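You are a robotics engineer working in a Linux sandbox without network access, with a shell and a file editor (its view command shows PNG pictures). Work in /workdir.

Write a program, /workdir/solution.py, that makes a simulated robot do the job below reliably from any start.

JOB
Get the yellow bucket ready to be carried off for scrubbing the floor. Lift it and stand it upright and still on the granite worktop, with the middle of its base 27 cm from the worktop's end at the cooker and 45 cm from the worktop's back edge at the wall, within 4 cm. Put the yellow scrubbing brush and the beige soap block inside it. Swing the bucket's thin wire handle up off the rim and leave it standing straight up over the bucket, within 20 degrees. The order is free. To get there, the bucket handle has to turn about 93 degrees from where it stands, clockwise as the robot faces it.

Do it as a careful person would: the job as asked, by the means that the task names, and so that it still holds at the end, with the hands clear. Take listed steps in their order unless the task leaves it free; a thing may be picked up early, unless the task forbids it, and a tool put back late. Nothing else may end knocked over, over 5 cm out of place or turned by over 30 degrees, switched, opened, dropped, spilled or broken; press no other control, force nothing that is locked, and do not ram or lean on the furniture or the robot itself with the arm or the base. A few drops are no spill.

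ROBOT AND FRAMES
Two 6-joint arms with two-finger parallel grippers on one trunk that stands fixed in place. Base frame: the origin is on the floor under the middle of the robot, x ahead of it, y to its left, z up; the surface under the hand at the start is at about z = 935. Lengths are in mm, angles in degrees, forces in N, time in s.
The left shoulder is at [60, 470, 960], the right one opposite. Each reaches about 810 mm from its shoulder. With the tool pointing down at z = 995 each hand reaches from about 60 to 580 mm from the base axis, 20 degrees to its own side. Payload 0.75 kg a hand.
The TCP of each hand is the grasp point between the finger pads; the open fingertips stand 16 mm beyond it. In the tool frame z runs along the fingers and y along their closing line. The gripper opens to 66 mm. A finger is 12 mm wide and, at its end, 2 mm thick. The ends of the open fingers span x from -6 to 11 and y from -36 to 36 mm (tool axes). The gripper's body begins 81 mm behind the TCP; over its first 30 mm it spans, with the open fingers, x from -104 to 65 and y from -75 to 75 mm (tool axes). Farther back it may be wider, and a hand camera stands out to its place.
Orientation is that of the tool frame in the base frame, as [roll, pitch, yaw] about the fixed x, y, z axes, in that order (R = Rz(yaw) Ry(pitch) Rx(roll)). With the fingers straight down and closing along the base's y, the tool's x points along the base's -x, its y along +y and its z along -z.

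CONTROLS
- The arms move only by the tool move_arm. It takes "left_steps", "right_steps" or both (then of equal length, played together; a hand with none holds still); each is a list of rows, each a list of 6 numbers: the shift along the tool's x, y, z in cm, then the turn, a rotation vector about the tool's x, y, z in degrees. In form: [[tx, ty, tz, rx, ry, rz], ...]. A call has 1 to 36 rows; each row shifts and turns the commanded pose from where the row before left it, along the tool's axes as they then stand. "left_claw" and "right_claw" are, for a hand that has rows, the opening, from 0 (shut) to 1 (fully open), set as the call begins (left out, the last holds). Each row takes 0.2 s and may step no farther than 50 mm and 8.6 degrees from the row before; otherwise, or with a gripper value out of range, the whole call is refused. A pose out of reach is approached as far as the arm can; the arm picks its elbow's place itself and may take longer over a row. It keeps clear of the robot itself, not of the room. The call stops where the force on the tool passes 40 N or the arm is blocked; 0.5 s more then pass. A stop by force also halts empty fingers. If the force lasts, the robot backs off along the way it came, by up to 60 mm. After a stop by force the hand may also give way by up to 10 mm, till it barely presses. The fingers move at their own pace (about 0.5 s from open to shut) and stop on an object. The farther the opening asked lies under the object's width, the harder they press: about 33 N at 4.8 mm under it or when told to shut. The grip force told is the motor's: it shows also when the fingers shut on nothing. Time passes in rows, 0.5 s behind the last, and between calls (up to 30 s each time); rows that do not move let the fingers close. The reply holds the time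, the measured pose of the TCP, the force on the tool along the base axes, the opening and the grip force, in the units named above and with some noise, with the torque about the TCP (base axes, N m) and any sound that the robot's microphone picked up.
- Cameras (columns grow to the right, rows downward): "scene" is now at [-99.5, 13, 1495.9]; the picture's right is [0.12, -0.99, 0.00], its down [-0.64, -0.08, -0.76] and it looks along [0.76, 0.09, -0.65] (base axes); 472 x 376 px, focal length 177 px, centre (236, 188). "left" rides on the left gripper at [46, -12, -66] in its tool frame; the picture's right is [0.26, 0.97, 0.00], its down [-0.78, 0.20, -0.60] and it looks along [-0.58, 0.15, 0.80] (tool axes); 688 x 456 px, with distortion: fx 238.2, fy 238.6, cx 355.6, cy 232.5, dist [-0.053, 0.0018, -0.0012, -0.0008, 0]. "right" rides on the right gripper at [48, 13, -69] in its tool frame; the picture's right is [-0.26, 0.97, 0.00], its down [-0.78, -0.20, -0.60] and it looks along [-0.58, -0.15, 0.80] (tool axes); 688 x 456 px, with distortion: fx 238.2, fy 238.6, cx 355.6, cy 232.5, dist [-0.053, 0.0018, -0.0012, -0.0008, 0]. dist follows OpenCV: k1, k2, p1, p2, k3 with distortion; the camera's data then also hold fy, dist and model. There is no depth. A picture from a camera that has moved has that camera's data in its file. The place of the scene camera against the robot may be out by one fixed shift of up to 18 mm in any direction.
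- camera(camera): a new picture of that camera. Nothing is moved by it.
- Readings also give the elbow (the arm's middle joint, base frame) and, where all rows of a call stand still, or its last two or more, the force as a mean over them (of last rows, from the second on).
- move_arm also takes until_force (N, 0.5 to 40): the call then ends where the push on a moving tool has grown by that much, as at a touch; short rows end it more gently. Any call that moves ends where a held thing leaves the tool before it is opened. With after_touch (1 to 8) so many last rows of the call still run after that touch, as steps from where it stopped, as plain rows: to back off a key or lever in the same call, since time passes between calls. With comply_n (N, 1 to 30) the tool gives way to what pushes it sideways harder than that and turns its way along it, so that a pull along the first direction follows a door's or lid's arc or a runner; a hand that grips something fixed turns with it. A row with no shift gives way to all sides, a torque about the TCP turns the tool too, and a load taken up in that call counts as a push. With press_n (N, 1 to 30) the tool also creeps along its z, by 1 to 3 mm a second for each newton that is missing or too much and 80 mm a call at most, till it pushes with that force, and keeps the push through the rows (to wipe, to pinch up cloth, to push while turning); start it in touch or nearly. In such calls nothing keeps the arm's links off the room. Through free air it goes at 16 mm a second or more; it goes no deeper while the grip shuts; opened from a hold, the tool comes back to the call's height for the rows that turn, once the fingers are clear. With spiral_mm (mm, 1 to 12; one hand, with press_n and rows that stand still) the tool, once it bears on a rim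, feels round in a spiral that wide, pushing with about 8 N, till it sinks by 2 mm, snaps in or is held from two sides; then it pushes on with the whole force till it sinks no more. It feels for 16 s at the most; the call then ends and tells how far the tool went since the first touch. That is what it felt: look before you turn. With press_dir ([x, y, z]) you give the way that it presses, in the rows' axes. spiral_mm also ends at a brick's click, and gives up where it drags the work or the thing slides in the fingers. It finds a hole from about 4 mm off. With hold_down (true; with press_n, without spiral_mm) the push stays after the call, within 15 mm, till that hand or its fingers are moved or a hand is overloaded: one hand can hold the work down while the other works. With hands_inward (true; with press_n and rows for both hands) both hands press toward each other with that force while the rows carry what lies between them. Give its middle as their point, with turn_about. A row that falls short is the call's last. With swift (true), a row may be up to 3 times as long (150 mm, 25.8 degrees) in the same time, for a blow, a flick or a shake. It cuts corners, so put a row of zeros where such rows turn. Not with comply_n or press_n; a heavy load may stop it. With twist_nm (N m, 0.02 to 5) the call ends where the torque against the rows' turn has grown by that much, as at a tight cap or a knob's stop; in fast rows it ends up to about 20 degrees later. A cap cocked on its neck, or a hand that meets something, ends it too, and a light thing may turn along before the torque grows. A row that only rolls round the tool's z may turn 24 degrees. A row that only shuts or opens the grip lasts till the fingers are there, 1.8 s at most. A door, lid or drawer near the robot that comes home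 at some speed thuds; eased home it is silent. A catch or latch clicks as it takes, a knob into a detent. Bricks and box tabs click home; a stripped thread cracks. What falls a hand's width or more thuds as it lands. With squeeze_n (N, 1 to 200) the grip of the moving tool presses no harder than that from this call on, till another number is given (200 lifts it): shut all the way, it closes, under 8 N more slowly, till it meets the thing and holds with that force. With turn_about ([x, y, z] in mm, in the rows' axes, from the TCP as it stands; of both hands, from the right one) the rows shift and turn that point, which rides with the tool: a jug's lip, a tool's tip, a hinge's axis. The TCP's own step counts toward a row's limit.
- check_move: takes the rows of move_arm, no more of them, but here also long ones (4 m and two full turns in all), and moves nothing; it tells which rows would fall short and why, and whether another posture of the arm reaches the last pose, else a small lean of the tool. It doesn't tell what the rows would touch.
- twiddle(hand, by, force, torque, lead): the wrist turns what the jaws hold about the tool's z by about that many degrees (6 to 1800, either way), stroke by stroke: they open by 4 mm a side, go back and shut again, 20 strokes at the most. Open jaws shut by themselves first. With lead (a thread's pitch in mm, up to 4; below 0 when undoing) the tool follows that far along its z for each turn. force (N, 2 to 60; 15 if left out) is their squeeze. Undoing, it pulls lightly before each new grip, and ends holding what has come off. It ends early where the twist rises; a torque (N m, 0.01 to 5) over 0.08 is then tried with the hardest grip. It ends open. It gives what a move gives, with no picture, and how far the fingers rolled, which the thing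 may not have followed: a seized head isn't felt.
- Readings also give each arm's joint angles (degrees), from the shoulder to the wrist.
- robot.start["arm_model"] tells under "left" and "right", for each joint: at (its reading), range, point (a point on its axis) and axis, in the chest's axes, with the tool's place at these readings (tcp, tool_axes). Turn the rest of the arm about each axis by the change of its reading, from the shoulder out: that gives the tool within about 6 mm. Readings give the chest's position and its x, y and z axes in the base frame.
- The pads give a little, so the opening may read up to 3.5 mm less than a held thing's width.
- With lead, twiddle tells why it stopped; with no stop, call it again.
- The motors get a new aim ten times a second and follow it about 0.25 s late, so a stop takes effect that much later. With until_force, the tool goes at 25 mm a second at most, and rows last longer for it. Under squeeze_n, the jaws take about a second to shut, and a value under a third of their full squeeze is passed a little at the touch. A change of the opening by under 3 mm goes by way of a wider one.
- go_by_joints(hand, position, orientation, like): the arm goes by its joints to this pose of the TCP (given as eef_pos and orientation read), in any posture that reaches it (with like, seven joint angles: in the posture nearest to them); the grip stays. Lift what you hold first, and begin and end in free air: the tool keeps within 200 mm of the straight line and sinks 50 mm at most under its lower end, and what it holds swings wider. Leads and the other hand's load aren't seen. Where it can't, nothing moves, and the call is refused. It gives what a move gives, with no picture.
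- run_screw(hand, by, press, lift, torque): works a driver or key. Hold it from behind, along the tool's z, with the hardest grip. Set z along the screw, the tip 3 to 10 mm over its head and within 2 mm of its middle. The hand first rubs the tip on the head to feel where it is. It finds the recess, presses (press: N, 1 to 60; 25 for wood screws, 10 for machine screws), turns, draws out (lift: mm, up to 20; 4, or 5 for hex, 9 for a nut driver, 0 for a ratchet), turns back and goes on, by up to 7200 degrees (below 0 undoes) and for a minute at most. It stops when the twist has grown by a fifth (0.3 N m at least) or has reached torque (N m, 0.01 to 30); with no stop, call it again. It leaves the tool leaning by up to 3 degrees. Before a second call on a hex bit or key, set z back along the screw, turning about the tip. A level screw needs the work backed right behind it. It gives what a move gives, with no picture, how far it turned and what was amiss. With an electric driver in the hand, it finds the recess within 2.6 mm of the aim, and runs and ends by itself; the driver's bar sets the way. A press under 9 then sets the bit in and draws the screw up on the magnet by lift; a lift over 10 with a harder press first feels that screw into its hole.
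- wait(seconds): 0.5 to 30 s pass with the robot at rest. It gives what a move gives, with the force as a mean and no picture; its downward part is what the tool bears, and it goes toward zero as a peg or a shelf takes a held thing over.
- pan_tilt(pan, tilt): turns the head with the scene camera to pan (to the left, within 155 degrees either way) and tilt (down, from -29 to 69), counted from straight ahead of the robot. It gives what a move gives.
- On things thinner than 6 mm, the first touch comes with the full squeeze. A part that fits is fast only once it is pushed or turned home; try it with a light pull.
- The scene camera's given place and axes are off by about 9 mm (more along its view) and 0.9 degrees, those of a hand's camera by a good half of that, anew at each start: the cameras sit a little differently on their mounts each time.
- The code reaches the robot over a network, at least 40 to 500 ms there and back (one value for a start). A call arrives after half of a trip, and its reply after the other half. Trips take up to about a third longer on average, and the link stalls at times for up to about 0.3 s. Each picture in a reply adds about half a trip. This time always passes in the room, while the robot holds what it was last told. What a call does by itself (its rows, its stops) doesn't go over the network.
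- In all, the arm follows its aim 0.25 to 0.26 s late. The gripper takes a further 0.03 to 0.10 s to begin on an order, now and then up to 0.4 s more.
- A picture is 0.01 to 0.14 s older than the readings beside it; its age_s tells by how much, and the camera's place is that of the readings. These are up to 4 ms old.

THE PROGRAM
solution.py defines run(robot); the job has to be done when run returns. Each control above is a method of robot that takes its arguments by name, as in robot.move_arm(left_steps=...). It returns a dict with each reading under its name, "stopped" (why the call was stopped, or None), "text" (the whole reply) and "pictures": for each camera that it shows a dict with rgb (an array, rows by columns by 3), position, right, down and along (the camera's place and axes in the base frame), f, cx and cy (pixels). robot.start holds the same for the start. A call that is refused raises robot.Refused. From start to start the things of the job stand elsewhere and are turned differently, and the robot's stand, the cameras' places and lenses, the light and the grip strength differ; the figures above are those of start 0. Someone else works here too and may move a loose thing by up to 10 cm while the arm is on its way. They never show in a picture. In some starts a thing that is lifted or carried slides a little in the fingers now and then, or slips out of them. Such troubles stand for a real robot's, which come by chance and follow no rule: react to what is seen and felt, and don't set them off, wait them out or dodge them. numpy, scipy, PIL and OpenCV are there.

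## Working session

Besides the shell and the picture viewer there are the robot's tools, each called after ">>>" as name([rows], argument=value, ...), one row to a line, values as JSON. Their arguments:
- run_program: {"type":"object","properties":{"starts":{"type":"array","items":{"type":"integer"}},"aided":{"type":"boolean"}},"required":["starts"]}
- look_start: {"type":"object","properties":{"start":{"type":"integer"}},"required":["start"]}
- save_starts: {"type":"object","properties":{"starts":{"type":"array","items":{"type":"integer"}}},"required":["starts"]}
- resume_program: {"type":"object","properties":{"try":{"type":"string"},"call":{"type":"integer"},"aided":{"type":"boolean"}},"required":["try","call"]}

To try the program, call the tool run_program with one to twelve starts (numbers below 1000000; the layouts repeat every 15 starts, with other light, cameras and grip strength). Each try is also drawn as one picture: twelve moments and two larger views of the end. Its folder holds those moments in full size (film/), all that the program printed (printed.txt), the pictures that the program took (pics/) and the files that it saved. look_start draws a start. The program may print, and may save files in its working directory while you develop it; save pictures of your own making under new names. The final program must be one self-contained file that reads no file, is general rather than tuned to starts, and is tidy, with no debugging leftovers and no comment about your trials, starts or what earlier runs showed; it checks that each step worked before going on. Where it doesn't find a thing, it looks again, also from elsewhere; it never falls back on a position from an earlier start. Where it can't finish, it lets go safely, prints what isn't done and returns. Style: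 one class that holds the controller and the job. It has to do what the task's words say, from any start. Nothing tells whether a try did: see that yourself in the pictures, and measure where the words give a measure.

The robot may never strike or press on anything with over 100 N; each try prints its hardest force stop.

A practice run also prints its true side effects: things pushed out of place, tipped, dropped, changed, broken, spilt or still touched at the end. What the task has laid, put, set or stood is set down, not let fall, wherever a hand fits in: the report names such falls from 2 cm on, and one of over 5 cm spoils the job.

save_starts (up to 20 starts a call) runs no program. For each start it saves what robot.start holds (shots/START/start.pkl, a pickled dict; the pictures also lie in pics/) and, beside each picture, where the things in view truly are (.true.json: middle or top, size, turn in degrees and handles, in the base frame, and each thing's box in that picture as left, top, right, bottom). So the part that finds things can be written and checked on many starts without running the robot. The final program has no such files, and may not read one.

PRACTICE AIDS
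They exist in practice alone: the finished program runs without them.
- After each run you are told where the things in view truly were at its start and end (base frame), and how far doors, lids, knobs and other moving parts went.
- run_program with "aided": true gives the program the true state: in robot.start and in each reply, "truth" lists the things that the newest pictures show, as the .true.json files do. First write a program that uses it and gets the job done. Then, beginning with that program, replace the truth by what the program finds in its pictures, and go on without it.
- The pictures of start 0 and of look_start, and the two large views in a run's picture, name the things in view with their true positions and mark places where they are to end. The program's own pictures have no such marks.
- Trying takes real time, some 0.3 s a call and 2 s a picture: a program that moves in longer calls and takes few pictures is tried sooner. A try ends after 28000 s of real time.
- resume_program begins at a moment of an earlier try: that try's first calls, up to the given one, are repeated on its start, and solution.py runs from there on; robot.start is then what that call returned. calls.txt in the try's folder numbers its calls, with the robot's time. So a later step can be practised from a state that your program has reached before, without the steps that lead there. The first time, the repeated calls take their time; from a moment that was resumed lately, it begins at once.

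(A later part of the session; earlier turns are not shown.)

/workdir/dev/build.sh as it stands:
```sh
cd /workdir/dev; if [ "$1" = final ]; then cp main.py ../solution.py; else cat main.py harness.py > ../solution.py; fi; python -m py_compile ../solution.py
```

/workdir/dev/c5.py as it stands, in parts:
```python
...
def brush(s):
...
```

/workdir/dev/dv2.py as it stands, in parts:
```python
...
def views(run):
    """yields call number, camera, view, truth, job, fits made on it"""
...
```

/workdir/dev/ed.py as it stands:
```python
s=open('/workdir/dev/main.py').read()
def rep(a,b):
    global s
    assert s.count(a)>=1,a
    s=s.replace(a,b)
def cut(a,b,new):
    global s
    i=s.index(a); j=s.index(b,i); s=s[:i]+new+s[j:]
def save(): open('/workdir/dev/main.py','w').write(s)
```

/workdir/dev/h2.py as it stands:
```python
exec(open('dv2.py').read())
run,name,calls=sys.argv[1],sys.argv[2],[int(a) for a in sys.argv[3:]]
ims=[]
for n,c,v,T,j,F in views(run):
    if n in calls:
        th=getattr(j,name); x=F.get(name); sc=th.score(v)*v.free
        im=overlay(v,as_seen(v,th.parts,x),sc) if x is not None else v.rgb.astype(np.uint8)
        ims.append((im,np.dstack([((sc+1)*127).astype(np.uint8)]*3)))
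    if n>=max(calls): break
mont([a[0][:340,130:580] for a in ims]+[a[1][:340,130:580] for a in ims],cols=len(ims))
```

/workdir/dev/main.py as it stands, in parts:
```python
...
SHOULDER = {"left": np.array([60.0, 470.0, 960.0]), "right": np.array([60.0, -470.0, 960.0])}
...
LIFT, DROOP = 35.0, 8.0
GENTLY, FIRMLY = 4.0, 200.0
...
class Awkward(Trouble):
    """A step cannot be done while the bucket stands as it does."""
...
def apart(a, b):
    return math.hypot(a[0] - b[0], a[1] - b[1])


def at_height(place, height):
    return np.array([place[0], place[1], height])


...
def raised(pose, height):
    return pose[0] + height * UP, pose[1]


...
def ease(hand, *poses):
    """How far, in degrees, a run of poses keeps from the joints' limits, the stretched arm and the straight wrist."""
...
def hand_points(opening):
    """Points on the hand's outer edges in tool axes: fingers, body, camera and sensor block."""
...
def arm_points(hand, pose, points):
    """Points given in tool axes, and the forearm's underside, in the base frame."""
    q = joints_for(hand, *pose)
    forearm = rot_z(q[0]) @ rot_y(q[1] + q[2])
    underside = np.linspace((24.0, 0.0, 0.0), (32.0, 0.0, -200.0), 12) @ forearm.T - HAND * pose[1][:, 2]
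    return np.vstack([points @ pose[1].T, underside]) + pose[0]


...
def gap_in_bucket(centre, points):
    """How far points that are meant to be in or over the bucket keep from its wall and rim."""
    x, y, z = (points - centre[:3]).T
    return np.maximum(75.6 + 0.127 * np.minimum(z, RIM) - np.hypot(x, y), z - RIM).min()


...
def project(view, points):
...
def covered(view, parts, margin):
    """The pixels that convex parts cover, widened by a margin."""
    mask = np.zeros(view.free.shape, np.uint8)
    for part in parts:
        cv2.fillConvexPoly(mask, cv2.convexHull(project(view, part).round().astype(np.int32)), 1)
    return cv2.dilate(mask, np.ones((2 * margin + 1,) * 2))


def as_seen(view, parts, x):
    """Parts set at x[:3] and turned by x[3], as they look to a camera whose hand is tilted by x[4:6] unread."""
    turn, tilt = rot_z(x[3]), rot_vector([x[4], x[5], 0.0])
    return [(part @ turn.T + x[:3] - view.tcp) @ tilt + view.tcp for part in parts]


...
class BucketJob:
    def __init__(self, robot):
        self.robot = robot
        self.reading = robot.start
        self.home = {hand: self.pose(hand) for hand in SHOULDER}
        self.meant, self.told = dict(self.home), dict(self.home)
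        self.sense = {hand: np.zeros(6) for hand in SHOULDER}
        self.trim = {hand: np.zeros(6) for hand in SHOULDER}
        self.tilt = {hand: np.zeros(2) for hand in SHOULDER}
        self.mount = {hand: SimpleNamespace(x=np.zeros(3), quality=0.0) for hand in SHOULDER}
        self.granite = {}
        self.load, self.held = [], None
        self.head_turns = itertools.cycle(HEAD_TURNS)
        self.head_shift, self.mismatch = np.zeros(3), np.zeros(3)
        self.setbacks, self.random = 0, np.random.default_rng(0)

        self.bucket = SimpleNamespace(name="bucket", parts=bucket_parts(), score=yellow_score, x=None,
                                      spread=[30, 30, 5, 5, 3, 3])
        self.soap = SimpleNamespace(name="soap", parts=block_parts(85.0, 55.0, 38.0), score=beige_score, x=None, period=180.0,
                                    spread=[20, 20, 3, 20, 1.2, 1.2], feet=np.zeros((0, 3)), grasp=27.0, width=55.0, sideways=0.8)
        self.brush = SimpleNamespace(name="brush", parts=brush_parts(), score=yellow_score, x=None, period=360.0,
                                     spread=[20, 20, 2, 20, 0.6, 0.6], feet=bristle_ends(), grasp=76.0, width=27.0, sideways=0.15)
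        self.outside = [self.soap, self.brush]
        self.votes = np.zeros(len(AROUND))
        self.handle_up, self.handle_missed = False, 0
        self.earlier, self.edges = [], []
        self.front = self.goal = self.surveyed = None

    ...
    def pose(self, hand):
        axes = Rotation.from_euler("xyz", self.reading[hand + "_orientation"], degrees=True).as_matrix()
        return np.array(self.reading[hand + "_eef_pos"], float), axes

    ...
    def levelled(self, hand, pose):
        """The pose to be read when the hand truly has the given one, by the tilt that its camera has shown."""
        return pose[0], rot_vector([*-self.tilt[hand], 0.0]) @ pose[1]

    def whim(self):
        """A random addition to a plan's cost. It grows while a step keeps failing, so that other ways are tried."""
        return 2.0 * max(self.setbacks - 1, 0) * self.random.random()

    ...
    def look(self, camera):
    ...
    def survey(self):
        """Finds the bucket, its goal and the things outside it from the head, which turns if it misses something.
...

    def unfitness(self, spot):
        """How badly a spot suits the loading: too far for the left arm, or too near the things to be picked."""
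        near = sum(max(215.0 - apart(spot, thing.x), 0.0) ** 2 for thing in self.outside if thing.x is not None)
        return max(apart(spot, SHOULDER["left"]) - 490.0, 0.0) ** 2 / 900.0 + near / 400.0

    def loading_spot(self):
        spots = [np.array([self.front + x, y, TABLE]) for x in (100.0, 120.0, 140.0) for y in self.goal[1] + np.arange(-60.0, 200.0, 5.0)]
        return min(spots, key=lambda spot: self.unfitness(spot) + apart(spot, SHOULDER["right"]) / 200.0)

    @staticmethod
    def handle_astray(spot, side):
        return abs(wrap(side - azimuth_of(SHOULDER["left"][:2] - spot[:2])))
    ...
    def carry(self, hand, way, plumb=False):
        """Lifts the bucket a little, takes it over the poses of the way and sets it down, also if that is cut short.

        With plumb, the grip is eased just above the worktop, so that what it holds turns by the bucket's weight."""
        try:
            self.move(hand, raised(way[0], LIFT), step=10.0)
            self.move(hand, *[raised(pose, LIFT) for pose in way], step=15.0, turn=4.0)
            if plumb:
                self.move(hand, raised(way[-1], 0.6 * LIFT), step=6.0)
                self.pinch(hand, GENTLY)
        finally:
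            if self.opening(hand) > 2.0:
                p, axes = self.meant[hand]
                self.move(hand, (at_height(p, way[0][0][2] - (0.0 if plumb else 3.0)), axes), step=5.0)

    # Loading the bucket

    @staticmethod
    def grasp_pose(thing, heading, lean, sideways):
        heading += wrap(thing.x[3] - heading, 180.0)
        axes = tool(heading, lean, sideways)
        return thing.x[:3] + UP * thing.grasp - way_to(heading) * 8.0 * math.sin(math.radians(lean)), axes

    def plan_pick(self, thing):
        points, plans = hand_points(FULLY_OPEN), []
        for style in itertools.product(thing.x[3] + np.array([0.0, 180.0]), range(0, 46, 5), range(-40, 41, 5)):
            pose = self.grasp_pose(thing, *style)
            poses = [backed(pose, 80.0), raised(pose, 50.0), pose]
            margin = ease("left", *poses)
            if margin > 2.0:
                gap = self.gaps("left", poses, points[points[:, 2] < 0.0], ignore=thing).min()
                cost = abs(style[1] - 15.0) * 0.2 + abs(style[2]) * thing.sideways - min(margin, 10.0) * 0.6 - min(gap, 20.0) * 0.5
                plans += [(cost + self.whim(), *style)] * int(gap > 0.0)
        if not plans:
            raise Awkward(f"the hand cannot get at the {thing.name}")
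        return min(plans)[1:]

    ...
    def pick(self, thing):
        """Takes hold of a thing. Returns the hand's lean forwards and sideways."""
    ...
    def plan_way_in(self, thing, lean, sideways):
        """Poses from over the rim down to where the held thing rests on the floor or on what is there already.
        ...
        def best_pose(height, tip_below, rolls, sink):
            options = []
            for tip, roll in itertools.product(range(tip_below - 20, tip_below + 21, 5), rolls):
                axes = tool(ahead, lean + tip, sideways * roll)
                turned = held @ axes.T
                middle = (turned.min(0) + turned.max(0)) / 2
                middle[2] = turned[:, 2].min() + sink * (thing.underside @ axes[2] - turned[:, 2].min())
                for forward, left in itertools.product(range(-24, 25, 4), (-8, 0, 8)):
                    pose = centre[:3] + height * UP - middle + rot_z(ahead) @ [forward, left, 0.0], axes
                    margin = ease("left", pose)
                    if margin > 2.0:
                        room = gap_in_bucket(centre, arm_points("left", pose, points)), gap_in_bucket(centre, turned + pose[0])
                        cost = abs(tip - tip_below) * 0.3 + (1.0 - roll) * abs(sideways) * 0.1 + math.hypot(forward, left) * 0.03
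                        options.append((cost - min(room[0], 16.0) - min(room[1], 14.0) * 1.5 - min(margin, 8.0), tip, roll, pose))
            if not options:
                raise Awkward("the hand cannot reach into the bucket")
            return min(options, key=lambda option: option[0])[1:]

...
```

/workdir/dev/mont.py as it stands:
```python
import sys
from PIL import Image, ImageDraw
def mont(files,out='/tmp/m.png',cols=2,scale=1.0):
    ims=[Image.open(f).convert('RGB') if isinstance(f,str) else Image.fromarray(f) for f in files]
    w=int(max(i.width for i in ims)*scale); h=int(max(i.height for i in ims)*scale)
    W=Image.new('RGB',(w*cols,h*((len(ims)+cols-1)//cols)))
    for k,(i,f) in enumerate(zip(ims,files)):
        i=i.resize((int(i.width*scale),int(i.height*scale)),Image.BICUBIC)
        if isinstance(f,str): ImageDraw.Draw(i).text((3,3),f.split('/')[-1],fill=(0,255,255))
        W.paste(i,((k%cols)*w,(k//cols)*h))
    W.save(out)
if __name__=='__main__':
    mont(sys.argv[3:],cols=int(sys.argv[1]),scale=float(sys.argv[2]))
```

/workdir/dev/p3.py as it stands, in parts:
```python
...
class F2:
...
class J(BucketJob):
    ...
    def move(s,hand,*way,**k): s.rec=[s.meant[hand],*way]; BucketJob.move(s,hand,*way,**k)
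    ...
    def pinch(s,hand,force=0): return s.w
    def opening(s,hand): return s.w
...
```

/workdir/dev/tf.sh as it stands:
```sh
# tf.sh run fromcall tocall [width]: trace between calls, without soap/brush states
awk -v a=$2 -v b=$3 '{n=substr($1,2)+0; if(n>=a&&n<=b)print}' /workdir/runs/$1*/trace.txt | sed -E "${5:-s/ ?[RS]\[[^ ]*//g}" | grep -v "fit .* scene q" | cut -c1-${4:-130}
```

>>> run_program(starts=[5,7,6,10], aided=true)

```text
start 5: the program ran to its end; ended at 840 s after 472 calls; force stops 0; side effects: none; picture: runs/018_start5/film.png
truly, at the start (base frame, mm): bucket middle [487.0, -47.0, 1055.0], turned 7.0 degrees; far worktop top [510.0, 170.0, 949.0], turned -90.0 degrees; scrubbing brush middle [548.0, 410.0, 991.0], turned 62.0 degrees; soap block middle [406.0, 262.0, 968.0], turned 145.0 degrees; bucket handle middle [500.0, -152.0, 1139.0], turned to 93.0 degrees (shut 93.0, open -93.0); front left burner knob middle [318.0, -473.0, 832.0], turned to 0.0 degrees (shut 0.0, open 180.0); back left burner knob middle [318.0, -545.0, 832.0], turned to 0.0 degrees (shut 0.0, open 180.0); oven dial middle [318.0, -340.0, 832.0], turned to 0.0 degrees (shut 0.0, open 240.0); middle burner knob middle [318.0, -618.0, 832.0], turned to 0.0 degrees (shut 0.0, open 180.0); cooker glass lid middle [542.0, -675.0, 940.0], turned to -0.0 degrees (shut 0.0, open 90.0); oven light button middle [323.0, -750.0, 850.0], slid to -0.0 (shut 0.0, open 3.0)
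truly, at the end (base frame, mm): bucket middle [437.0, 92.0, 1055.0], turned -115.0 degrees; far worktop top [510.0, 170.0, 949.0], turned -90.0 degrees; scrubbing brush middle [548.0, 410.0, 991.0], turned 62.0 degrees; soap block middle [420.0, 356.0, 968.0], turned 141.0 degrees; bucket handle middle [341.0, 137.0, 1139.0], turned to 93.0 degrees (shut 93.0, open -93.0); front left burner knob middle [318.0, -473.0, 832.0], turned to 0.0 degrees (shut 0.0, open 180.0); back left burner knob middle [318.0, -545.0, 832.0], turned to 0.0 degrees (shut 0.0, open 180.0); oven dial middle [318.0, -340.0, 832.0], turned to 0.0 degrees (shut 0.0, open 240.0); middle burner knob middle [318.0, -618.0, 832.0], turned to 0.0 degrees (shut 0.0, open 180.0); cooker glass lid middle [542.0, -675.0, 940.0], turned to -0.0 degrees (shut 0.0, open 90.0); oven light button middle [323.0, -750.0, 850.0], slid to -0.0 (shut 0.0, open 3.0)
truly, parts that move: bucket handle turns from 93 (shut) to -93 (open) degrees: 93 at the start, 92.7 to 93 on the way, 93 at the end; front left burner knob turns from 0 (shut) to 180 (open) degrees: 0 at the start, 0 to 0 on the way, 0 at the end; back left burner knob turns from 0 (shut) to 180 (open) degrees: 0 at the start, 0 to 0 on the way, 0 at the end; oven dial turns from 0 (shut) to 240 (open) degrees: 0 at the start, 0 to 0 on the way, 0 at the end; middle burner knob turns from 0 (shut) to 180 (open) degrees: 0 at the start, 0 to 0 on the way, 0 at the end; cooker glass lid turns from 0 (shut) to 90 (open) degrees: -0 at the start, -0 to -0 on the way, -0 at the end; oven light button slides from 0 (shut) to 3 (open) mm: -0 at the start, -0 to -0 on the way, -0 at the end; top green drawer slides from 0 (shut) to 390 (open) mm: 0 at the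 start, 0 to 0 on the way, 0 at the end
Trying again: the left hand cannot reach there
Trying again: the left hand cannot reach there
Trying again: the left hand cannot reach there
Trying again: the left hand cannot reach there
Trying again: the left hand cannot reach there
Trying again: the left hand cannot reach there
Trying again: the left hand cannot reach there
Trying again: the left hand cannot reach there
Trying again: the left hand cannot reach there
Trying again: the left hand cannot reach there
Trying again: the left hand cannot reach there
Trying again: the left hand cannot reach there
Trying again: the left hand cannot reach there
Trying again: the left hand cannot reach there
Trying again: the left hand cannot reach there
Trying again: the left hand cannot reach there
Trying again: the left hand cannot reach there
Trying again: the left hand cannot reach there
Trying again: the left hand cannot reach there
Trying again: the left hand cannot reach there
Trying again: the left hand cannot reach there
Not done: the soap is not in the bucket; the brush is not in the bucket; the handle does not stand upright; the bucket is not at its place
 B[437,92,1055]y-115t0 S[420,356,968]y141t0 R[548,410,991]y62t0 H93

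start 7: the program ran to its end; ended at 373 s after 188 calls; force stops 0; side effects: none; picture: runs/018_start7/film.png
truly, at the start (base frame, mm): bucket middle [381.0, -35.0, 1055.0], turned 76.0 degrees; far worktop top [460.0, 220.0, 949.0], turned -90.0 degrees; scrubbing brush middle [505.0, 462.0, 991.0], turned 56.0 degrees; soap block middle [314.0, 333.0, 968.0], turned -60.0 degrees; back left burner knob middle [268.0, -495.0, 832.0], turned to 0.0 degrees (shut 0.0, open 180.0); cooker glass lid middle [492.0, -625.0, 940.0], turned to -0.0 degrees (shut 0.0, open 90.0); front left burner knob middle [268.0, -423.0, 832.0], turned to 0.0 degrees (shut 0.0, open 180.0); middle burner knob middle [268.0, -568.0, 832.0], turned to 0.0 degrees (shut 0.0, open 180.0); oven dial middle [268.0, -290.0, 832.0], turned to 0.0 degrees (shut 0.0, open 240.0); coffee cup middle [692.0, 686.0, 1196.0], turned 71.0 degrees
truly, at the end (base frame, mm): bucket middle [449.0, 105.0, 1055.0], turned -162.0 degrees; far worktop top [460.0, 220.0, 949.0], turned -90.0 degrees; scrubbing brush middle [450.0, 103.0, 1032.0], turned -46.0 degrees; soap block middle [439.0, 105.0, 971.0], turned -43.0 degrees; bucket handle middle [447.0, 112.0, 1251.0], turned to 3.9 degrees (shut 93.0, open -93.0); back left burner knob middle [268.0, -495.0, 832.0], turned to 0.0 degrees (shut 0.0, open 180.0); cooker glass lid middle [492.0, -625.0, 940.0], turned to -0.0 degrees (shut 0.0, open 90.0); front left burner knob middle [268.0, -423.0, 832.0], turned to 0.0 degrees (shut 0.0, open 180.0); middle burner knob middle [268.0, -568.0, 832.0], turned to 0.0 degrees (shut 0.0, open 180.0); oven dial middle [268.0, -290.0, 832.0], turned to 0.0 degrees (shut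 0.0, open 240.0); coffee cup middle [692.0, 686.0, 1196.0], turned 71.0 degrees
truly, parts that move: back left burner knob turns from 0 (shut) to 180 (open) degrees: 0 at the start, 0 to 0 on the way, 0 at the end; cooker glass lid turns from 0 (shut) to 90 (open) degrees: -0 at the start, -0 to -0 on the way, -0 at the end; front left burner knob turns from 0 (shut) to 180 (open) degrees: 0 at the start, 0 to 0 on the way, 0 at the end; middle burner knob turns from 0 (shut) to 180 (open) degrees: 0 at the start, 0 to 0 on the way, 0 at the end; oven dial turns from 0 (shut) to 240 (open) degrees: 0 at the start, 0 to 0 on the way, 0 at the end; bucket handle turns from 93 (shut) to -93 (open) degrees: 93 at the start, 0.6 to 93 on the way, 3.9 at the end; top green drawer slides from 0 (shut) to 390 (open) mm: 0 at the start, 0 to 0 on the way, 0 at the end
Trying again: the soap is not where it was
Trying again: the soap is not where it was
Trying again: the soap is not where it was
Trying again: the soap is not where it was
Trying again: the soap is not where it was
Trying again: the brush has been moved
The bucket stands ready.
 B[449,105,1055]y-162t0 S[439,105,971]y-43t0 R[450,103,1032]y-46t0 H4

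start 6: the program ran to its end; ended at 191 s after 89 calls; force stops 0; side effects: none; picture: runs/018_start6/film.png
truly, at the start (base frame, mm): bucket middle [502.0, -136.0, 1055.0], turned 80.0 degrees; far worktop top [460.0, 120.0, 949.0], turned -90.0 degrees; scrubbing brush middle [571.0, 310.0, 991.0], turned -116.0 degrees; soap block middle [419.0, 319.0, 968.0], turned -143.0 degrees; bucket handle middle [607.0, -154.0, 1139.0], turned to 93.0 degrees (shut 93.0, open -93.0); front left burner knob middle [268.0, -523.0, 832.0], turned to 0.0 degrees (shut 0.0, open 180.0); oven dial middle [268.0, -390.0, 832.0], turned to 0.0 degrees (shut 0.0, open 240.0); back left burner knob middle [268.0, -595.0, 832.0], turned to 0.0 degrees (shut 0.0, open 180.0); middle burner knob middle [268.0, -668.0, 832.0], turned to 0.0 degrees (shut 0.0, open 180.0); cooker glass lid middle [492.0, -725.0, 940.0], turned to -0.0 degrees (shut 0.0, open 90.0); coffee cup middle [692.0, 586.0, 1196.0], turned 71.0 degrees; coffee cup middle [691.0, 619.0, 1051.0], turned 7.0 degrees; microwave time dial middle [621.0, 763.0, 1119.0], turned to -0.0 degrees (shut 0.0, open 330.0)
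truly, at the end (base frame, mm): bucket middle [446.0, 4.0, 1055.0], turned -178.0 degrees; far worktop top [460.0, 120.0, 949.0], turned -90.0 degrees; scrubbing brush middle [444.0, 3.0, 1032.0], turned 142.0 degrees; soap block middle [442.0, 5.0, 971.0], turned -38.0 degrees; bucket handle middle [446.0, 11.0, 1251.0], turned to 3.8 degrees (shut 93.0, open -93.0); front left burner knob middle [268.0, -523.0, 832.0], turned to 0.0 degrees (shut 0.0, open 180.0); oven dial middle [268.0, -390.0, 832.0], turned to 0.0 degrees (shut 0.0, open 240.0); back left burner knob middle [268.0, -595.0, 832.0], turned to 0.0 degrees (shut 0.0, open 180.0); middle burner knob middle [268.0, -668.0, 832.0], turned to 0.0 degrees (shut 0.0, open 180.0); cooker glass lid middle [492.0, -725.0, 940.0], turned to -0.0 degrees (shut 0.0, open 90.0); coffee cup middle [692.0, 586.0, 1196.0], turned 71.0 degrees; coffee cup middle [691.0, 619.0, 1051.0], turned 7.0 degrees
truly, parts that move: bucket handle turns from 93 (shut) to -93 (open) degrees: 93 at the start, 1.4 to 93 on the way, 3.8 at the end; front left burner knob turns from 0 (shut) to 180 (open) degrees: 0 at the start, 0 to 0 on the way, 0 at the end; oven dial turns from 0 (shut) to 240 (open) degrees: 0 at the start, 0 to 0 on the way, 0 at the end; back left burner knob turns from 0 (shut) to 180 (open) degrees: 0 at the start, 0 to 0 on the way, 0 at the end; middle burner knob turns from 0 (shut) to 180 (open) degrees: 0 at the start, 0 to 0 on the way, 0 at the end; cooker glass lid turns from 0 (shut) to 90 (open) degrees: -0 at the start, -0 to -0 on the way, -0 at the end; microwave time dial turns from 0 (shut) to 330 (open) degrees: -0 at the start, -0 to -0 on the way, -0 at the end; top green drawer slides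 from 0 (shut) to 390 (open) mm: 0 at the start, 0 to 0 on the way, 0 at the end
The bucket stands ready.
 B[446,4,1055]y-178t0 S[442,5,971]y-38t0 R[444,3,1032]y142t0 H4

start 10: the program ran to its end; ended at 178 s after 92 calls; force stops 0; side effects: none; picture: runs/018_start10/film.png
truly, at the start (base frame, mm): bucket middle [479.0, -55.0, 1055.0], turned -160.0 degrees; far worktop top [460.0, 170.0, 949.0], turned -90.0 degrees; scrubbing brush middle [607.0, 391.0, 991.0], turned -151.0 degrees; soap block middle [371.0, 259.0, 968.0], turned -159.0 degrees; bucket handle middle [442.0, 45.0, 1139.0], turned to 93.0 degrees (shut 93.0, open -93.0); front left burner knob middle [268.0, -473.0, 832.0], turned to 0.0 degrees (shut 0.0, open 180.0); back left burner knob middle [268.0, -545.0, 832.0], turned to 0.0 degrees (shut 0.0, open 180.0); oven dial middle [268.0, -340.0, 832.0], turned to 0.0 degrees (shut 0.0, open 240.0); cooker glass lid middle [492.0, -675.0, 940.0], turned to -0.0 degrees (shut 0.0, open 90.0); middle burner knob middle [268.0, -618.0, 832.0], turned to 0.0 degrees (shut 0.0, open 180.0); coffee cup middle [692.0, 636.0, 1196.0], turned 71.0 degrees
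truly, at the end (base frame, mm): bucket middle [452.0, 47.0, 1055.0], turned -164.0 degrees; far worktop top [460.0, 170.0, 949.0], turned -90.0 degrees; scrubbing brush middle [448.0, 48.0, 1032.0], turned 126.0 degrees; bucket handle middle [450.0, 53.0, 1251.0], turned to 3.3 degrees (shut 93.0, open -93.0); front left burner knob middle [268.0, -473.0, 832.0], turned to 0.0 degrees (shut 0.0, open 180.0); back left burner knob middle [268.0, -545.0, 832.0], turned to 0.0 degrees (shut 0.0, open 180.0); oven dial middle [268.0, -340.0, 832.0], turned to 0.0 degrees (shut 0.0, open 240.0); cooker glass lid middle [492.0, -675.0, 940.0], turned to -0.0 degrees (shut 0.0, open 90.0); middle burner knob middle [268.0, -618.0, 832.0], turned to 0.0 degrees (shut 0.0, open 180.0); coffee cup middle [692.0, 636.0, 1196.0], turned 71.0 degrees
truly, parts that move: bucket handle turns from 93 (shut) to -93 (open) degrees: 93 at the start, -3.7 to 93 on the way, 3.3 at the end; front left burner knob turns from 0 (shut) to 180 (open) degrees: 0 at the start, 0 to 0 on the way, 0 at the end; back left burner knob turns from 0 (shut) to 180 (open) degrees: 0 at the start, 0 to 0 on the way, 0 at the end; oven dial turns from 0 (shut) to 240 (open) degrees: 0 at the start, 0 to 0 on the way, 0 at the end; cooker glass lid turns from 0 (shut) to 90 (open) degrees: -0 at the start, -0 to -0 on the way, -0 at the end; middle burner knob turns from 0 (shut) to 180 (open) degrees: 0 at the start, 0 to 0 on the way, 0 at the end; top green drawer slides from 0 (shut) to 390 (open) mm: 0 at the start, 0 to 0 on the way, 0 at the end
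The bucket stands ready.
 B[452,47,1055]y-164t0 S[381,55,971]y-50t0 R[448,48,1032]y126t0 H3
```

```bash
cd /workdir/dev; for s in 6 7 10; do awk '/stand_handle \[/{f=1} f' ../runs/018_start$s/trace.txt | sed -E 's/ ?[RS]\[[^ ]*//g' | cut -c1-120 | grep -v mounts; echo; done
```

```text
#72 stand_handle [(0, -1)]
#73 fit bucket hand q0.54 err=[-7 12 4] yaw -2 tilt [2 0]
#74 l2 [385 186 1228] e=[-0 -2 -1] w=66.0 H60
#75 l8 [384 187 1228] e=[-1 -1 -1] w=12.7 H47
#76 l9 [380 149 1254] e=[-1 -1 1] w=12.7 B[384,99,1055]y173t0 H24
#77 l9 [375 105 1265] e=[-1 0 2] w=12.1 H3
#78 fit bucket scene q0.94 err=[-3 8 0] yaw 2 tilt [-0 0]
#78 haul []
#79 l4 [375 105 1265] e=[-1 -0 3] w=11.2 
#80 l4 [378 103 1290] e=[2 -3 -8] w=11.2 B[384,98,1081]y173t1 H2
#81 l9 [440 7 1288] e=[1 -3 -10] w=11.2 B[446,1,1082]y-178t1 H1
#82 l3 [444 4 1265] e=[5 -6 -18] w=11.2 B[448,2,1059]y-178t1 H2
#83 l8 [442 4 1265] e=[4 -6 -18] w=11.8 B[447,2,1060]y-178t1
#84 l5 [437 8 1261] e=[-2 -2 -1] w=11.8 B[446,3,1055]y-178t0 H4
#85 fit bucket scene q0.93 err=[-2 11 0] yaw 0 tilt [-0 0]
#86 l4 [436 8 1262] e=[-2 -1 -0] w=66.0 B[446,4,1055]y-178t0
#87 l7 [434 86 1272] e=[-1 -2 -2] w=66.0 
#88 l20 [303 471 1160] e=[2 1 2] w=66.0 
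#89 fit bucket scene q0.93 err=[-5 12 -0] yaw 0 tilt [-0 -0]
#89 goal [441 14] bucket [441 16] handle [93 2] up True

#170 stand_handle [(0, -1)]
#171 fit bucket hand q0.68 err=[-3 7 -1] yaw -0 tilt [0 3]
#172 l2 [358 161 1223] e=[-1 -2 -1] w=65.8 H60
#173 l2 [359 163 1223] e=[-1 0 -2] w=65.8 H61
#174 l8 [358 163 1224] e=[-1 1 -1] w=14.0 H47
#175 l9 [373 127 1249] e=[1 -0 -1] w=13.2 B[389,85,1055]y-163t0 H24
#176 l9 [388 85 1258] e=[1 1 0] w=12.5 H3
#177 fit bucket scene q0.92 err=[-8 -5 0] yaw 1 tilt [-0 0]
#177 haul []
#178 l4 [389 84 1259] e=[2 -1 0] w=11.8
#179 l4 [390 82 1285] e=[3 -2 -8] w=11.8 B[387,85,1081]y-163t1 H1
#180 l5 [447 102 1284] e=[3 1 -9] w=11.8 B[445,104,1080]y-163t1
#181 l3 [450 102 1266] e=[7 0 -13] w=11.8 B[447,104,1063]y-163t1
#182 l8 [450 102 1267] e=[6 0 -12] w=12.2 B[450,105,1063]y-162t1
#183 l5 [446 105 1259] e=[3 4 1] w=12.2 B[448,105,1055]y-162t0 H4
#184 fit bucket scene q0.88 err=[-7 -4 0] yaw 1 tilt [-0 0]
#185 l4 [446 106 1259] e=[2 4 1] w=65.5 B[449,105,1055]y-162t0
#186 l7 [416 179 1273] e=[-0 3 3] w=65.5 
#187 l21 [302 469 1160] e=[2 -1 2] w=65.5 
#188 fit bucket scene q0.88 err=[-5 3 1] yaw 1 tilt [-0 0]
#188 goal [439 103] bucket [444 108] handle [109 2] up True

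#75 stand_handle [(0, -1)]
#76 fit bucket hand q0.72 err=[-3 1 -5] yaw 2 tilt [-3 1]
#77 l2 [354 123 1220] e=[0 1 -2] w=66.1 H57
#78 l8 [351 122 1220] e=[-3 -1 -2] w=13.9 B[386,50,1055]y-161t0 H44
#79 l9 [367 87 1244] e=[-1 -1 -3] w=13.3 B[387,55,1055]y-163t0 H20
#80 l9 [385 44 1253] e=[-1 -2 -3] w=12.8 B[389,57,1056]y-164t1 H-1
#81 fit bucket scene q0.87 err=[-2 4 0] yaw 4 tilt [-0 0]
#81 haul []
#82 l4 [385 42 1252] e=[-0 -4 -3] w=12.2 B[389,56,1056]y-164t1 H-2
#83 l4 [384 42 1279] e=[-1 -4 -11] w=12.2 B[386,55,1084]y-165t1 H-3
#84 l5 [444 40 1278] e=[1 -3 -12] w=12.2 B[446,53,1083]y-164t2 H-4
#85 l3 [447 39 1258] e=[4 -4 -18] w=12.2 B[448,53,1063]y-164t1
#86 l8 [447 39 1258] e=[5 -3 -18] w=12.8 B[452,48,1063]y-164t1 H-1
#87 l5 [443 42 1251] e=[0 -0 -4] w=12.8 B[452,47,1055]y-164t0 H3
#88 fit bucket scene q0.88 err=[-1 6 0] yaw 6 tilt [-0 0]
#89 l4 [443 43 1253] e=[0 1 -3] w=66.1 
#90 l7 [412 113 1270] e=[-0 -1 -2] w=66.1 
#91 l14 [301 469 1158] e=[1 -1 -0] w=66.1 
#92 fit bucket scene q0.90 err=[-4 3 0] yaw 7 tilt [-0 0]
#92 goal [442 54] bucket [448 50] handle [112 2] up True
```

```bash
cd /workdir/dev; bash tf.sh 018_start5 0 100 130 's/XX//' | grep -v "^#[0-9]* [lr][0-9]* .*w=[0-9.]* $"; echo;  bash tf.sh 018_start7 19 40 130 's/XX//'
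```

```text
#3 goal [481 73] bucket [462 -30] handle [-84 9] up False
#3 carry_by_rim []
#3 plan_rim_carry -> ('left', (90, -40, 1), -50)
#4 l28 [416 82 1214] e=[3 -0 -0] w=56.1 B[487,-47,1055]y7t0 S[406,262,968]y145t0 R[548,410,991]y62t0 H93
#5 fit bucket hand q0.72 err=[12 16 -5] yaw 3 tilt [-1 -2]
#7 TROUBLE in carry_by_rim: the left hand cannot reach there
#9 goal [508 73] bucket [485 -32] handle [-84 4] up False
#9 carry_by_rim []
#9 plan_rim_carry -> ('left', (190, 50, 1), -50)
#11 fit bucket hand q0.79 err=[4 3 -6] yaw -1 tilt [-4 -3]
#14 fit bucket hand q0.85 err=[2 9 -6] yaw 0 tilt [-2 -3]
#14 plan_rim_carry -> ('left', (190, 50, 1), -60)
#16 l4 [390 -68 1143] e=[1 -1 -1] w=15.0 B[496,-55,1056]y2t1
#17 l4 [389 -68 1174] e=[-1 -1 -6] w=15.0 B[505,-53,1101]y2t8
#18 l17 [376 135 1176] e=[2 -2 -3] w=15.0 B[455,36,1099]y-55t8
#19 l8 [373 139 1143] e=[-1 1 2] w=15.0 B[454,39,1066]y-55t9
#20 l4 [374 138 1143] e=[0 1 1] w=55.8 B[460,39,1055]y-51t0
#23 goal [506 69] bucket [462 42] handle [-144 3] up False
#23 carry_by_rim []
#23 plan_rim_carry -> ('left', (100, -40, 1), -50)
#25 fit bucket hand q0.69 err=[-3 11 1] yaw -2 tilt [-3 -1]
#28 fit bucket hand q0.69 err=[-13 7 4] yaw -1 tilt [-4 -0]
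#28 plan_rim_carry -> ('left', (100, -40, 1), -60)
#30 l4 [438 149 1146] e=[-1 -0 -3] w=5.8 B[453,37,1055]y-55t0
#31 l4 [439 148 1177] e=[0 1 -8] w=4.4 B[451,39,1084]y-58t3
#32 l17 [513 134 1184] e=[3 3 -1] w=4.4 B[434,63,1093]y-115t2
#33 l8 [512 135 1146] e=[2 4 -1] w=4.4 B[434,62,1057]y-114t2
#34 l4 [512 135 1146] e=[2 4 -1] w=55.8 B[438,65,1055]y-114t0
#37 goal [497 71] bucket [434 70] handle [156 3] up False
#37 stow ['soap']
#39 fit bucket hand q0.71 err=[8 11 -2] yaw 1 tilt [-2 -4]
#41 fit soap hand q0.92 err=[10 4 -3] yaw 1 tilt [-3 -4]
#41 plan_pick -> ((325.8), 20, 0)
#43 fit soap hand q0.91 err=[8 2 -4] yaw 1 tilt [-3 -5]
#45 fit soap hand q0.92 err=[6 3 -5] yaw 0 tilt [-3 -5]
#48 fit soap hand q0.89 err=[5 3 -5] yaw 0 tilt [-2 -4]
#49 l4 [411 266 970] e=[1 0 -1] w=52.0 S[407,263,968]y145t0
#50 l5 [411 267 1016] e=[2 1 -5] w=52.0 S[407,263,1014]y145t1
#50 TROUBLE in stow: the left hand cannot reach there
#50 clear_hand []
#51 l4 [412 267 1017] e=[2 1 -4] w=52.0 S[408,264,1015]y145t1
#52 l3 [412 268 1018] e=[2 1 -3] w=52.0 S[408,264,1016]y145t1
#53 l7 [411 269 971] e=[1 3 -0] w=52.0 S[407,265,968]y145t1
#54 l4 [411 269 969] e=[1 2 -2] w=66.0 S[407,265,968]y145t0
#57 goal [504 75] bucket [441 74] handle [157 3] up False
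#57 stow ['soap']
#59 fit bucket hand q0.79 err=[7 11 -2] yaw 1 tilt [-2 -4]
#61 fit soap hand q0.90 err=[10 3 -4] yaw 1 tilt [-3 -4]
#61 plan_pick -> ((325.6), 20, 0)
#63 fit soap hand q0.92 err=[8 2 -5] yaw 0 tilt [-3 -5]
#66 fit soap hand q0.92 err=[6 3 -5] yaw 0 tilt [-3 -4]
#68 fit soap hand q0.92 err=[5 3 -5] yaw 0 tilt [-3 -4]
#69 l4 [411 270 971] e=[1 0 0] w=52.0 S[408,266,968]y145t0
#70 l5 [413 269 1017] e=[3 -1 -4] w=52.0 S[410,265,1014]y145t1
#70 TROUBLE in stow: the left hand cannot reach there
#70 clear_hand []
#71 l4 [413 269 1019] e=[2 -1 -3] w=52.0 S[410,265,1015]y145t0
#72 l3 [413 269 1021] e=[2 -0 -1] w=52.0 S[410,265,1017]y145t0
#73 l7 [412 271 972] e=[1 1 0] w=52.0 S[409,267,968]y145t0
#77 goal [507 76] bucket [444 75] handle [158 2] up False
#77 stow ['soap']
#79 fit bucket hand q0.77 err=[7 11 -2] yaw 1 tilt [-2 -4]
#81 fit soap hand q0.88 err=[8 4 -3] yaw 1 tilt [-3 -4]
#81 plan_pick -> ((325.7), 15, 0)
#83 fit soap hand q0.90 err=[7 2 -3] yaw 0 tilt [-3 -4]
#85 fit soap hand q0.91 err=[5 3 -4] yaw 0 tilt [-3 -4]
#88 fit soap hand q0.92 err=[4 4 -4] yaw 0 tilt [-3 -4]
#89 l4 [412 272 970] e=[-0 1 -2] w=52.0 S[409,268,968]y145t0
#90 l5 [413 272 1018] e=[0 0 -4] w=52.0 S[410,267,1016]y145t0
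#90 TROUBLE in stow: the left hand cannot reach there
#90 clear_hand []
#91 l4 [413 272 1019] e=[0 0 -3] w=52.0 S[410,267,1017]y145t0
#92 l3 [412 272 1020] e=[-0 1 -2] w=52.0 S[409,267,1018]y145t0
#93 l7 [412 272 971] e=[-1 1 -1] w=52.0 S[409,268,969]y145t0
#94 l4 [412 272 970] e=[-1 1 -2] w=66.0 S[409,268,968]y145t0
#97 goal [508 76] bucket [445 75] handle [157 2] up False
#97 stow ['soap']
#99 fit bucket hand q0.80 err=[7 11 -3] yaw 3 tilt [-2 -4]

#19 l20 [272 125 1213] e=[-1 -1 -0] w=56.2 
#20 fit bucket hand q0.73 err=[-4 -8 2] yaw -14 tilt [-1 3]
#21 l4 [276 90 1183] e=[-1 -1 -3] w=56.2 
#22 l2 [276 90 1187] e=[-1 -1 1] w=56.2 
#23 fit bucket hand q0.77 err=[-5 -11 -3] yaw -10 tilt [-1 4]
#23 plan_rim_carry -> ('left', (180, 40, -1), 50)
#24 l6 [282 55 1144] e=[-1 -1 -1] w=56.2 
#25 l4 [283 54 1143] e=[0 -2 -1] w=4.2 B[389,65,1055]y150t0
#26 l4 [284 54 1174] e=[-0 -2 -5] w=3.5 B[396,65,1092]y150t3
#27 l17 [313 -6 1174] e=[-3 -2 -5] w=3.5 B[382,83,1092]y-160t4
#28 l8 [312 -7 1143] e=[-3 -2 2] w=3.8 B[381,82,1061]y-159t4
#29 l4 [313 -6 1143] e=[-2 -1 1] w=55.5 B[388,82,1055]y-162t0
#30 l7 [267 11 1207] e=[-2 -2 -3] w=55.5 
#31 l35 [302 468 1158] e=[1 -2 0] w=55.5 
#32 goal [440 94] bucket [385 75] handle [113 6] up False
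#32 stow ['soap']
#33 l22 [345 116 1218] e=[-2 -5 -3] w=65.5 
#34 fit bucket hand q0.82 err=[-6 -3 1] yaw 3 tilt [-2 2]
#35 l19 [279 348 1136] e=[0 -3 2] w=65.5 
#36 fit soap hand q0.92 err=[-0 -6 -2] yaw -5 tilt [-2 2]
#36 plan_pick -> ((115.3), 15, 0)
#37 l24 [321 301 1051] e=[-1 -3 1] w=65.5 
#38 fit soap hand q0.91 err=[-2 -1 -3] yaw -4 tilt [-1 1]
#39 l5 [317 318 1006] e=[1 -3 -1] w=65.5 
#40 l2 [316 321 1007] e=[0 -0 0] w=65.5 
```

```bash
cd /workdir/dev; bash tf.sh 018_start7 39 135 130 's/XX//' | grep  "soap\|TROUBLE\|plan_pick"; python h2.py 018_start7 soap 38 41
```

```text
#41 fit soap none
#43 TROUBLE in stow: the soap is not where it was
#45 stow ['soap']
#49 fit soap hand q0.95 err=[1 -7 -3] yaw -5 tilt [-2 1]
#49 plan_pick -> ((115.4), 15, 0)
#51 fit soap hand q0.93 err=[-2 -0 -3] yaw -4 tilt [-1 1]
#54 fit soap none
#56 TROUBLE in stow: the soap is not where it was
#58 stow ['soap']
#62 fit soap hand q0.93 err=[-0 -7 -3] yaw -5 tilt [-2 2]
#62 plan_pick -> ((115.2), 15, 0)
#64 fit soap hand q0.93 err=[-3 -0 -3] yaw -4 tilt [-1 1]
#66 fit soap none
#68 TROUBLE in stow: the soap is not where it was
#70 stow ['soap']
#74 fit soap hand q0.93 err=[1 -7 -3] yaw -4 tilt [-2 1]
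#74 plan_pick -> ((115.5), 15, 0)
#76 fit soap hand q0.94 err=[-3 -0 -4] yaw -4 tilt [-1 1]
#79 fit soap none
#81 TROUBLE in stow: the soap is not where it was
#83 stow ['soap']
#87 fit soap hand q0.93 err=[1 -8 -4] yaw -5 tilt [-2 1]
#87 plan_pick -> ((115.2), 15, 0)
#89 fit soap hand q0.89 err=[-3 0 -3] yaw -4 tilt [-1 1]
#92 fit soap hand q0.97 err=[-3 1 -3] yaw -4 tilt [-1 0]
#94 fit soap none
#96 TROUBLE in stow: the soap is not where it was
#98 stow ['soap']
#102 fit soap hand q0.90 err=[-0 -6 -2] yaw -5 tilt [-2 2]
#102 plan_pick -> ((295.2), 20, 0)
#104 fit soap hand q0.93 err=[1 -5 -1] yaw -4 tilt [-1 2]
#106 fit soap hand q0.95 err=[2 -3 -2] yaw -4 tilt [-1 2]
#108 fit soap hand q0.89 err=[2 -2 -1] yaw -4 tilt [-1 1]
#123 plan_pick -> ((52.0), 15, 0)
#130 TROUBLE in stow: the brush has been moved
```

View /tmp/m.png

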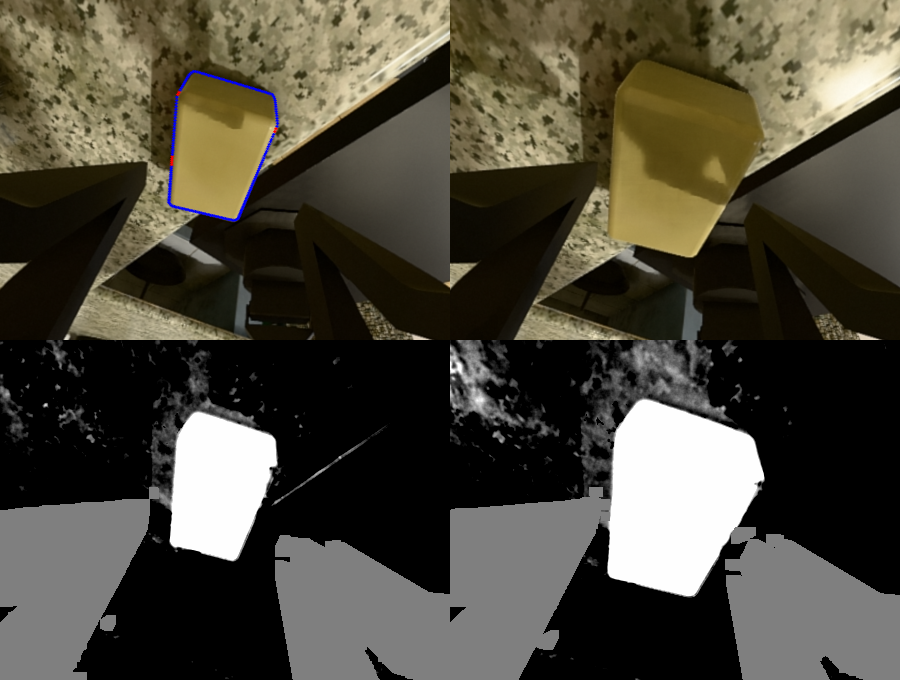

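```bash
cd /workdir/dev; cat > k8.py <<'E'
exec(open('dv2.py').read())
for n,c,v,T,j,F in views('018_start7'):
    if n in (38,41,108):
        b=T['bucket']; x=np.r_[b['centre'][:2],949,b['yaw']-90,-2,2]
        print(n,covered(v,as_seen(v,j.bucket.parts,x),2).mean())
    if n>108: break
E
python k8.py; cat > e4.py <<'E'
exec(open('ed.py').read())
rep('''    for part in parts:
        cv2.fillConvexPoly(mask, cv2.convexHull(project(view, part).round().astype(np.int32)), 1)''','''    for part in parts:
        sight = part - view.eye
        if np.any(sight @ view.axes[:, 2] > 0.37 * np.linalg.norm(sight, axis=1)):
            cv2.fillConvexPoly(mask, cv2.convexHull(project(view, part).round().astype(np.int32)), 1)''')
rep('''    """The pixels that convex parts cover, widened by a margin."""''','''    """The pixels that convex parts in front of the camera cover, widened by a margin."""''')
save()
E
python e4.py; python k8.py; grep -n "ease(" main.py
```

```text
38 0.22884154426764586
41 0.9997832517339861
108 0.09156020501835985
38 0.0
41 0.0
108 0.09156020501835985
142:def ease(hand, *poses):
161:    return ([joints_for(hand, *other) for other in shifted if ease(hand, other) > -2.0]
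577:        if ease(hand, *poses) < min(ease(hand, self.meant[hand]) - 2.0, -6.0):
605:    def release(self, hand, opening):
630:        if ease(hand, pose) < -6.0:
656:            if ease(hand, risen, backed(risen, distance * share)) > -4.0:
859:            margin = ease(hand, *[self.levelled(hand, pose) for pose in poses])
876:            if ease(hand, raised(pose_at(1.0), LIFT)) > margin:
878:                if ease(hand, *[raised(pose, LIFT) for pose in way], way[-1], backed(way[-1], 60.0)) > margin:
897:            self.release(hand, 56.0)
928:            margin = ease("left", *poses)
942:            if ease("left", pose) > 5.0 and self.gaps("left", [pose], hand_points(FULLY_OPEN))[0] > 25.0:
970:            self.release("left", FULLY_OPEN)
995:                    margin = ease("left", pose)
1032:        self.release("left", opening)
1063:            margin = min(ease("left", backed(way[0], 80.0), *way), self.plan_haul(way[-1])[0])
1074:            plans.append((ease("left", *[raised(each, LIFT) for each in way], way[-1], backed(way[-1], 80.0)), turn, way))
1150:            self.release("left", FULLY_OPEN)
```

```bash
cd /workdir/dev; cat > e5.py <<'E'
exec(open('ed.py').read())
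rep('''    def whim(self):''','''    def ease(self, hand, *poses):
        return ease(hand, *[self.levelled(hand, pose) for pose in poses])

    def whim(self):''')
rep('''            margin = ease(hand, *[self.levelled(hand, pose) for pose in poses])''','''            margin = self.ease(hand, *poses)''')
rep('''            margin = ease("left", *poses)''','''            margin = self.ease("left", *poses)''')
rep('''                    margin = ease("left", pose)''','''                    margin = self.ease("left", pose)''')
cut('    def unfitness','    def loading_spot','''    def unfitness(self, spot):
        """How badly a spot suits the loading: too far for the left arm, or too near the things to be picked."""
        far = apart(spot, SHOULDER["left"])
        cost = max(far - 490.0, 0.0) ** 2 / 900.0 + max(far - self.farthest, 0.0) / 2.0
        for thing in self.outside:
            if thing.x is not None:
                near = apart(spot, thing.x)
                cost += max(215.0 - near, 0.0) ** 2 / 400.0 + max(thing.berth - near, 0.0) / 2.0
        return cost

''')
rep('''        if not plans:
            raise Awkward(f"the hand cannot get at the {thing.name}")''','''        if not plans:
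            thing.berth = min(apart(thing.x, self.bucket.x) + 30.0, 260.0)
            raise Awkward(f"the hand cannot get at the {thing.name}")''')
rep('''            if not options:
''','''            if not options:
                self.farthest = apart(centre, SHOULDER["left"]) - 25.0
''')
rep('''        self.outside = [self.soap, self.brush]
''','''        self.outside = [self.soap, self.brush]
        self.farthest, self.soap.berth, self.brush.berth = 600.0, 0.0, 0.0
''')
cut('''            if plumb:
''','    # Loading','''            if plumb:
                self.move(hand, raised(way[-1], 0.8 * LIFT), step=6.0)
                self.pinch(hand, GENTLY)
        finally:
            if self.opening(hand) > 2.0:
                place = self.pose(hand)[0] if plumb else self.meant[hand][0]
                self.move(hand, (at_height(place, way[0][0][2] - (1.0 if plumb else 3.0)), self.meant[hand][1]), step=5.0)

''')
save()
E
python e5.py; cat > k9.py <<'E'
exec(open('p3.py').read().split('for i in map')[0])
j=J(F2(5)); j.w=52; j.tmax=0; j.out=''; j.look('scene'); j.survey()
for tilt in ((0,0),(-2,-4),(-4,-6),(2,4)):
  for B in ((446,76),(446,50),(430,100)):
    j.bucket.x=np.array([*B,949,156,0,0.]); j.tilt['left']=np.array(tilt,float); th=j.soap; th.x=np.array([416,266,949,145,0,0.]); j.held=None; j.load=[]; j.meant['left']=j.home['left']
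    st=j.pick(th)
    try:
        way=j.plan_way_in(th,*st); pts=hand_points(66)
        print(tilt,B,st,[f"{j.ease('left',p):.0f}/{gap_in_bucket(j.bucket.x,arm_points('left',p,pts)):.0f}/{np.degrees(np.arccos(-p[1][2,2])):.0f}" for p in way])
    except Trouble as t: print(tilt,B,t)
E
python k9.py
```

```text
(0, 0) (446, 76) (20, 0) ['8/66/40', '9/41/30', '10/25/25', '11/19/25', '17/15/20', '25/6/15', '35/-4/15']
(0, 0) (446, 50) (15, 0) ['9/69/45', '9/41/35', '10/24/30', '10/13/30', '16/10/25', '27/4/25', '34/-9/20']
(0, 0) (430, 100) (40, 0) ['9/61/35', '9/43/25', '8/31/20', '19/17/20', '26/19/20', '36/14/20', '47/0/20']
(-2, -4) (446, 76) (20, 0) ['9/67/45', '8/43/35', '9/24/30', '12/13/30', '9/13/20', '16/6/15', '28/-4/15']
(-2, -4) (446, 50) (15, 0) ['9/69/50', '9/43/40', '9/21/35', '12/8/35', '4/10/25', '19/4/25', '27/-9/20']
(-2, -4) (430, 100) (45, 0) ['8/62/35', '9/44/30', '7/27/20', '10/16/20', '19/16/20', '28/14/20', '47/-6/25']
(-4, -6) (446, 76) (20, 0) ['8/65/45', '7/35/35', '9/19/30', '3/13/30', '8/13/25', '9/6/15', '24/-4/15']
(-4, -6) (446, 50) (15, 0) ['10/65/50', '8/37/40', '8/17/35', '9/3/35', '7/6/30', '12/4/25', '22/-9/20']
(-4, -6) (430, 100) (45, 0) ['8/58/40', '8/38/30', '10/28/25', '10/16/25', '13/16/20', '23/14/20', '43/-6/25']
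(2, 4) (446, 76) (20, 0) ['9/64/35', '8/42/25', '9/26/20', '17/17/20', '25/15/20', '32/6/15', '41/-4/15']
(2, 4) (446, 50) (15, 0) ['10/68/40', '8/41/30', '8/24/25', '14/15/25', '25/10/25', '34/4/25', '40/-9/20']
(2, 4) (430, 100) (35, 0) ['9/60/30', '9/42/20', '8/34/15', '21/17/15', '28/19/15', '39/12/15', '47/3/15']
```

```bash
cd /workdir/dev; bash build.sh; python p3.py | sed -E 's/ \[[^]]*\]//g' | tr '\n' ';'
```

```text
0 r soap brush finish (0, -1) 20,0 0.1s;1 r soap brush finish (0, 1) 22,0 0.1s;2 l soap brush finish (10, 1) 21,-18 0.1s;3 r l soap brush finish (0, -1) 15,0 0.1s;4 r l soap brush finish (0, -1) 16,0 0.1s;5 l l soap brush finish (0, 1) 22,0 0.1s;6 r soap brush finish (-10, -1) 14,18 TROUBLE the left hand cannot reach there 0.1s;7 l soap brush finish (0, -1) 21,0 TROUBLE the left hand cannot reach there 0.1s;8 r l soap brush finish (0, -1) 20,0 0.1s;9 r l soap brush finish (0, 1) 20,0 0.1s;10 r soap brush finish (0, -1) 19,0 0.1s;11 r soap brush finish (0, 1) 22,0 0.1s;12 l l soap brush finish (0, 1) 22,0 0.1s;13 r soap brush finish (0, -1) 16,0 0.1s;14 r l soap brush finish (0, -1) 25,0 0.1s;
```

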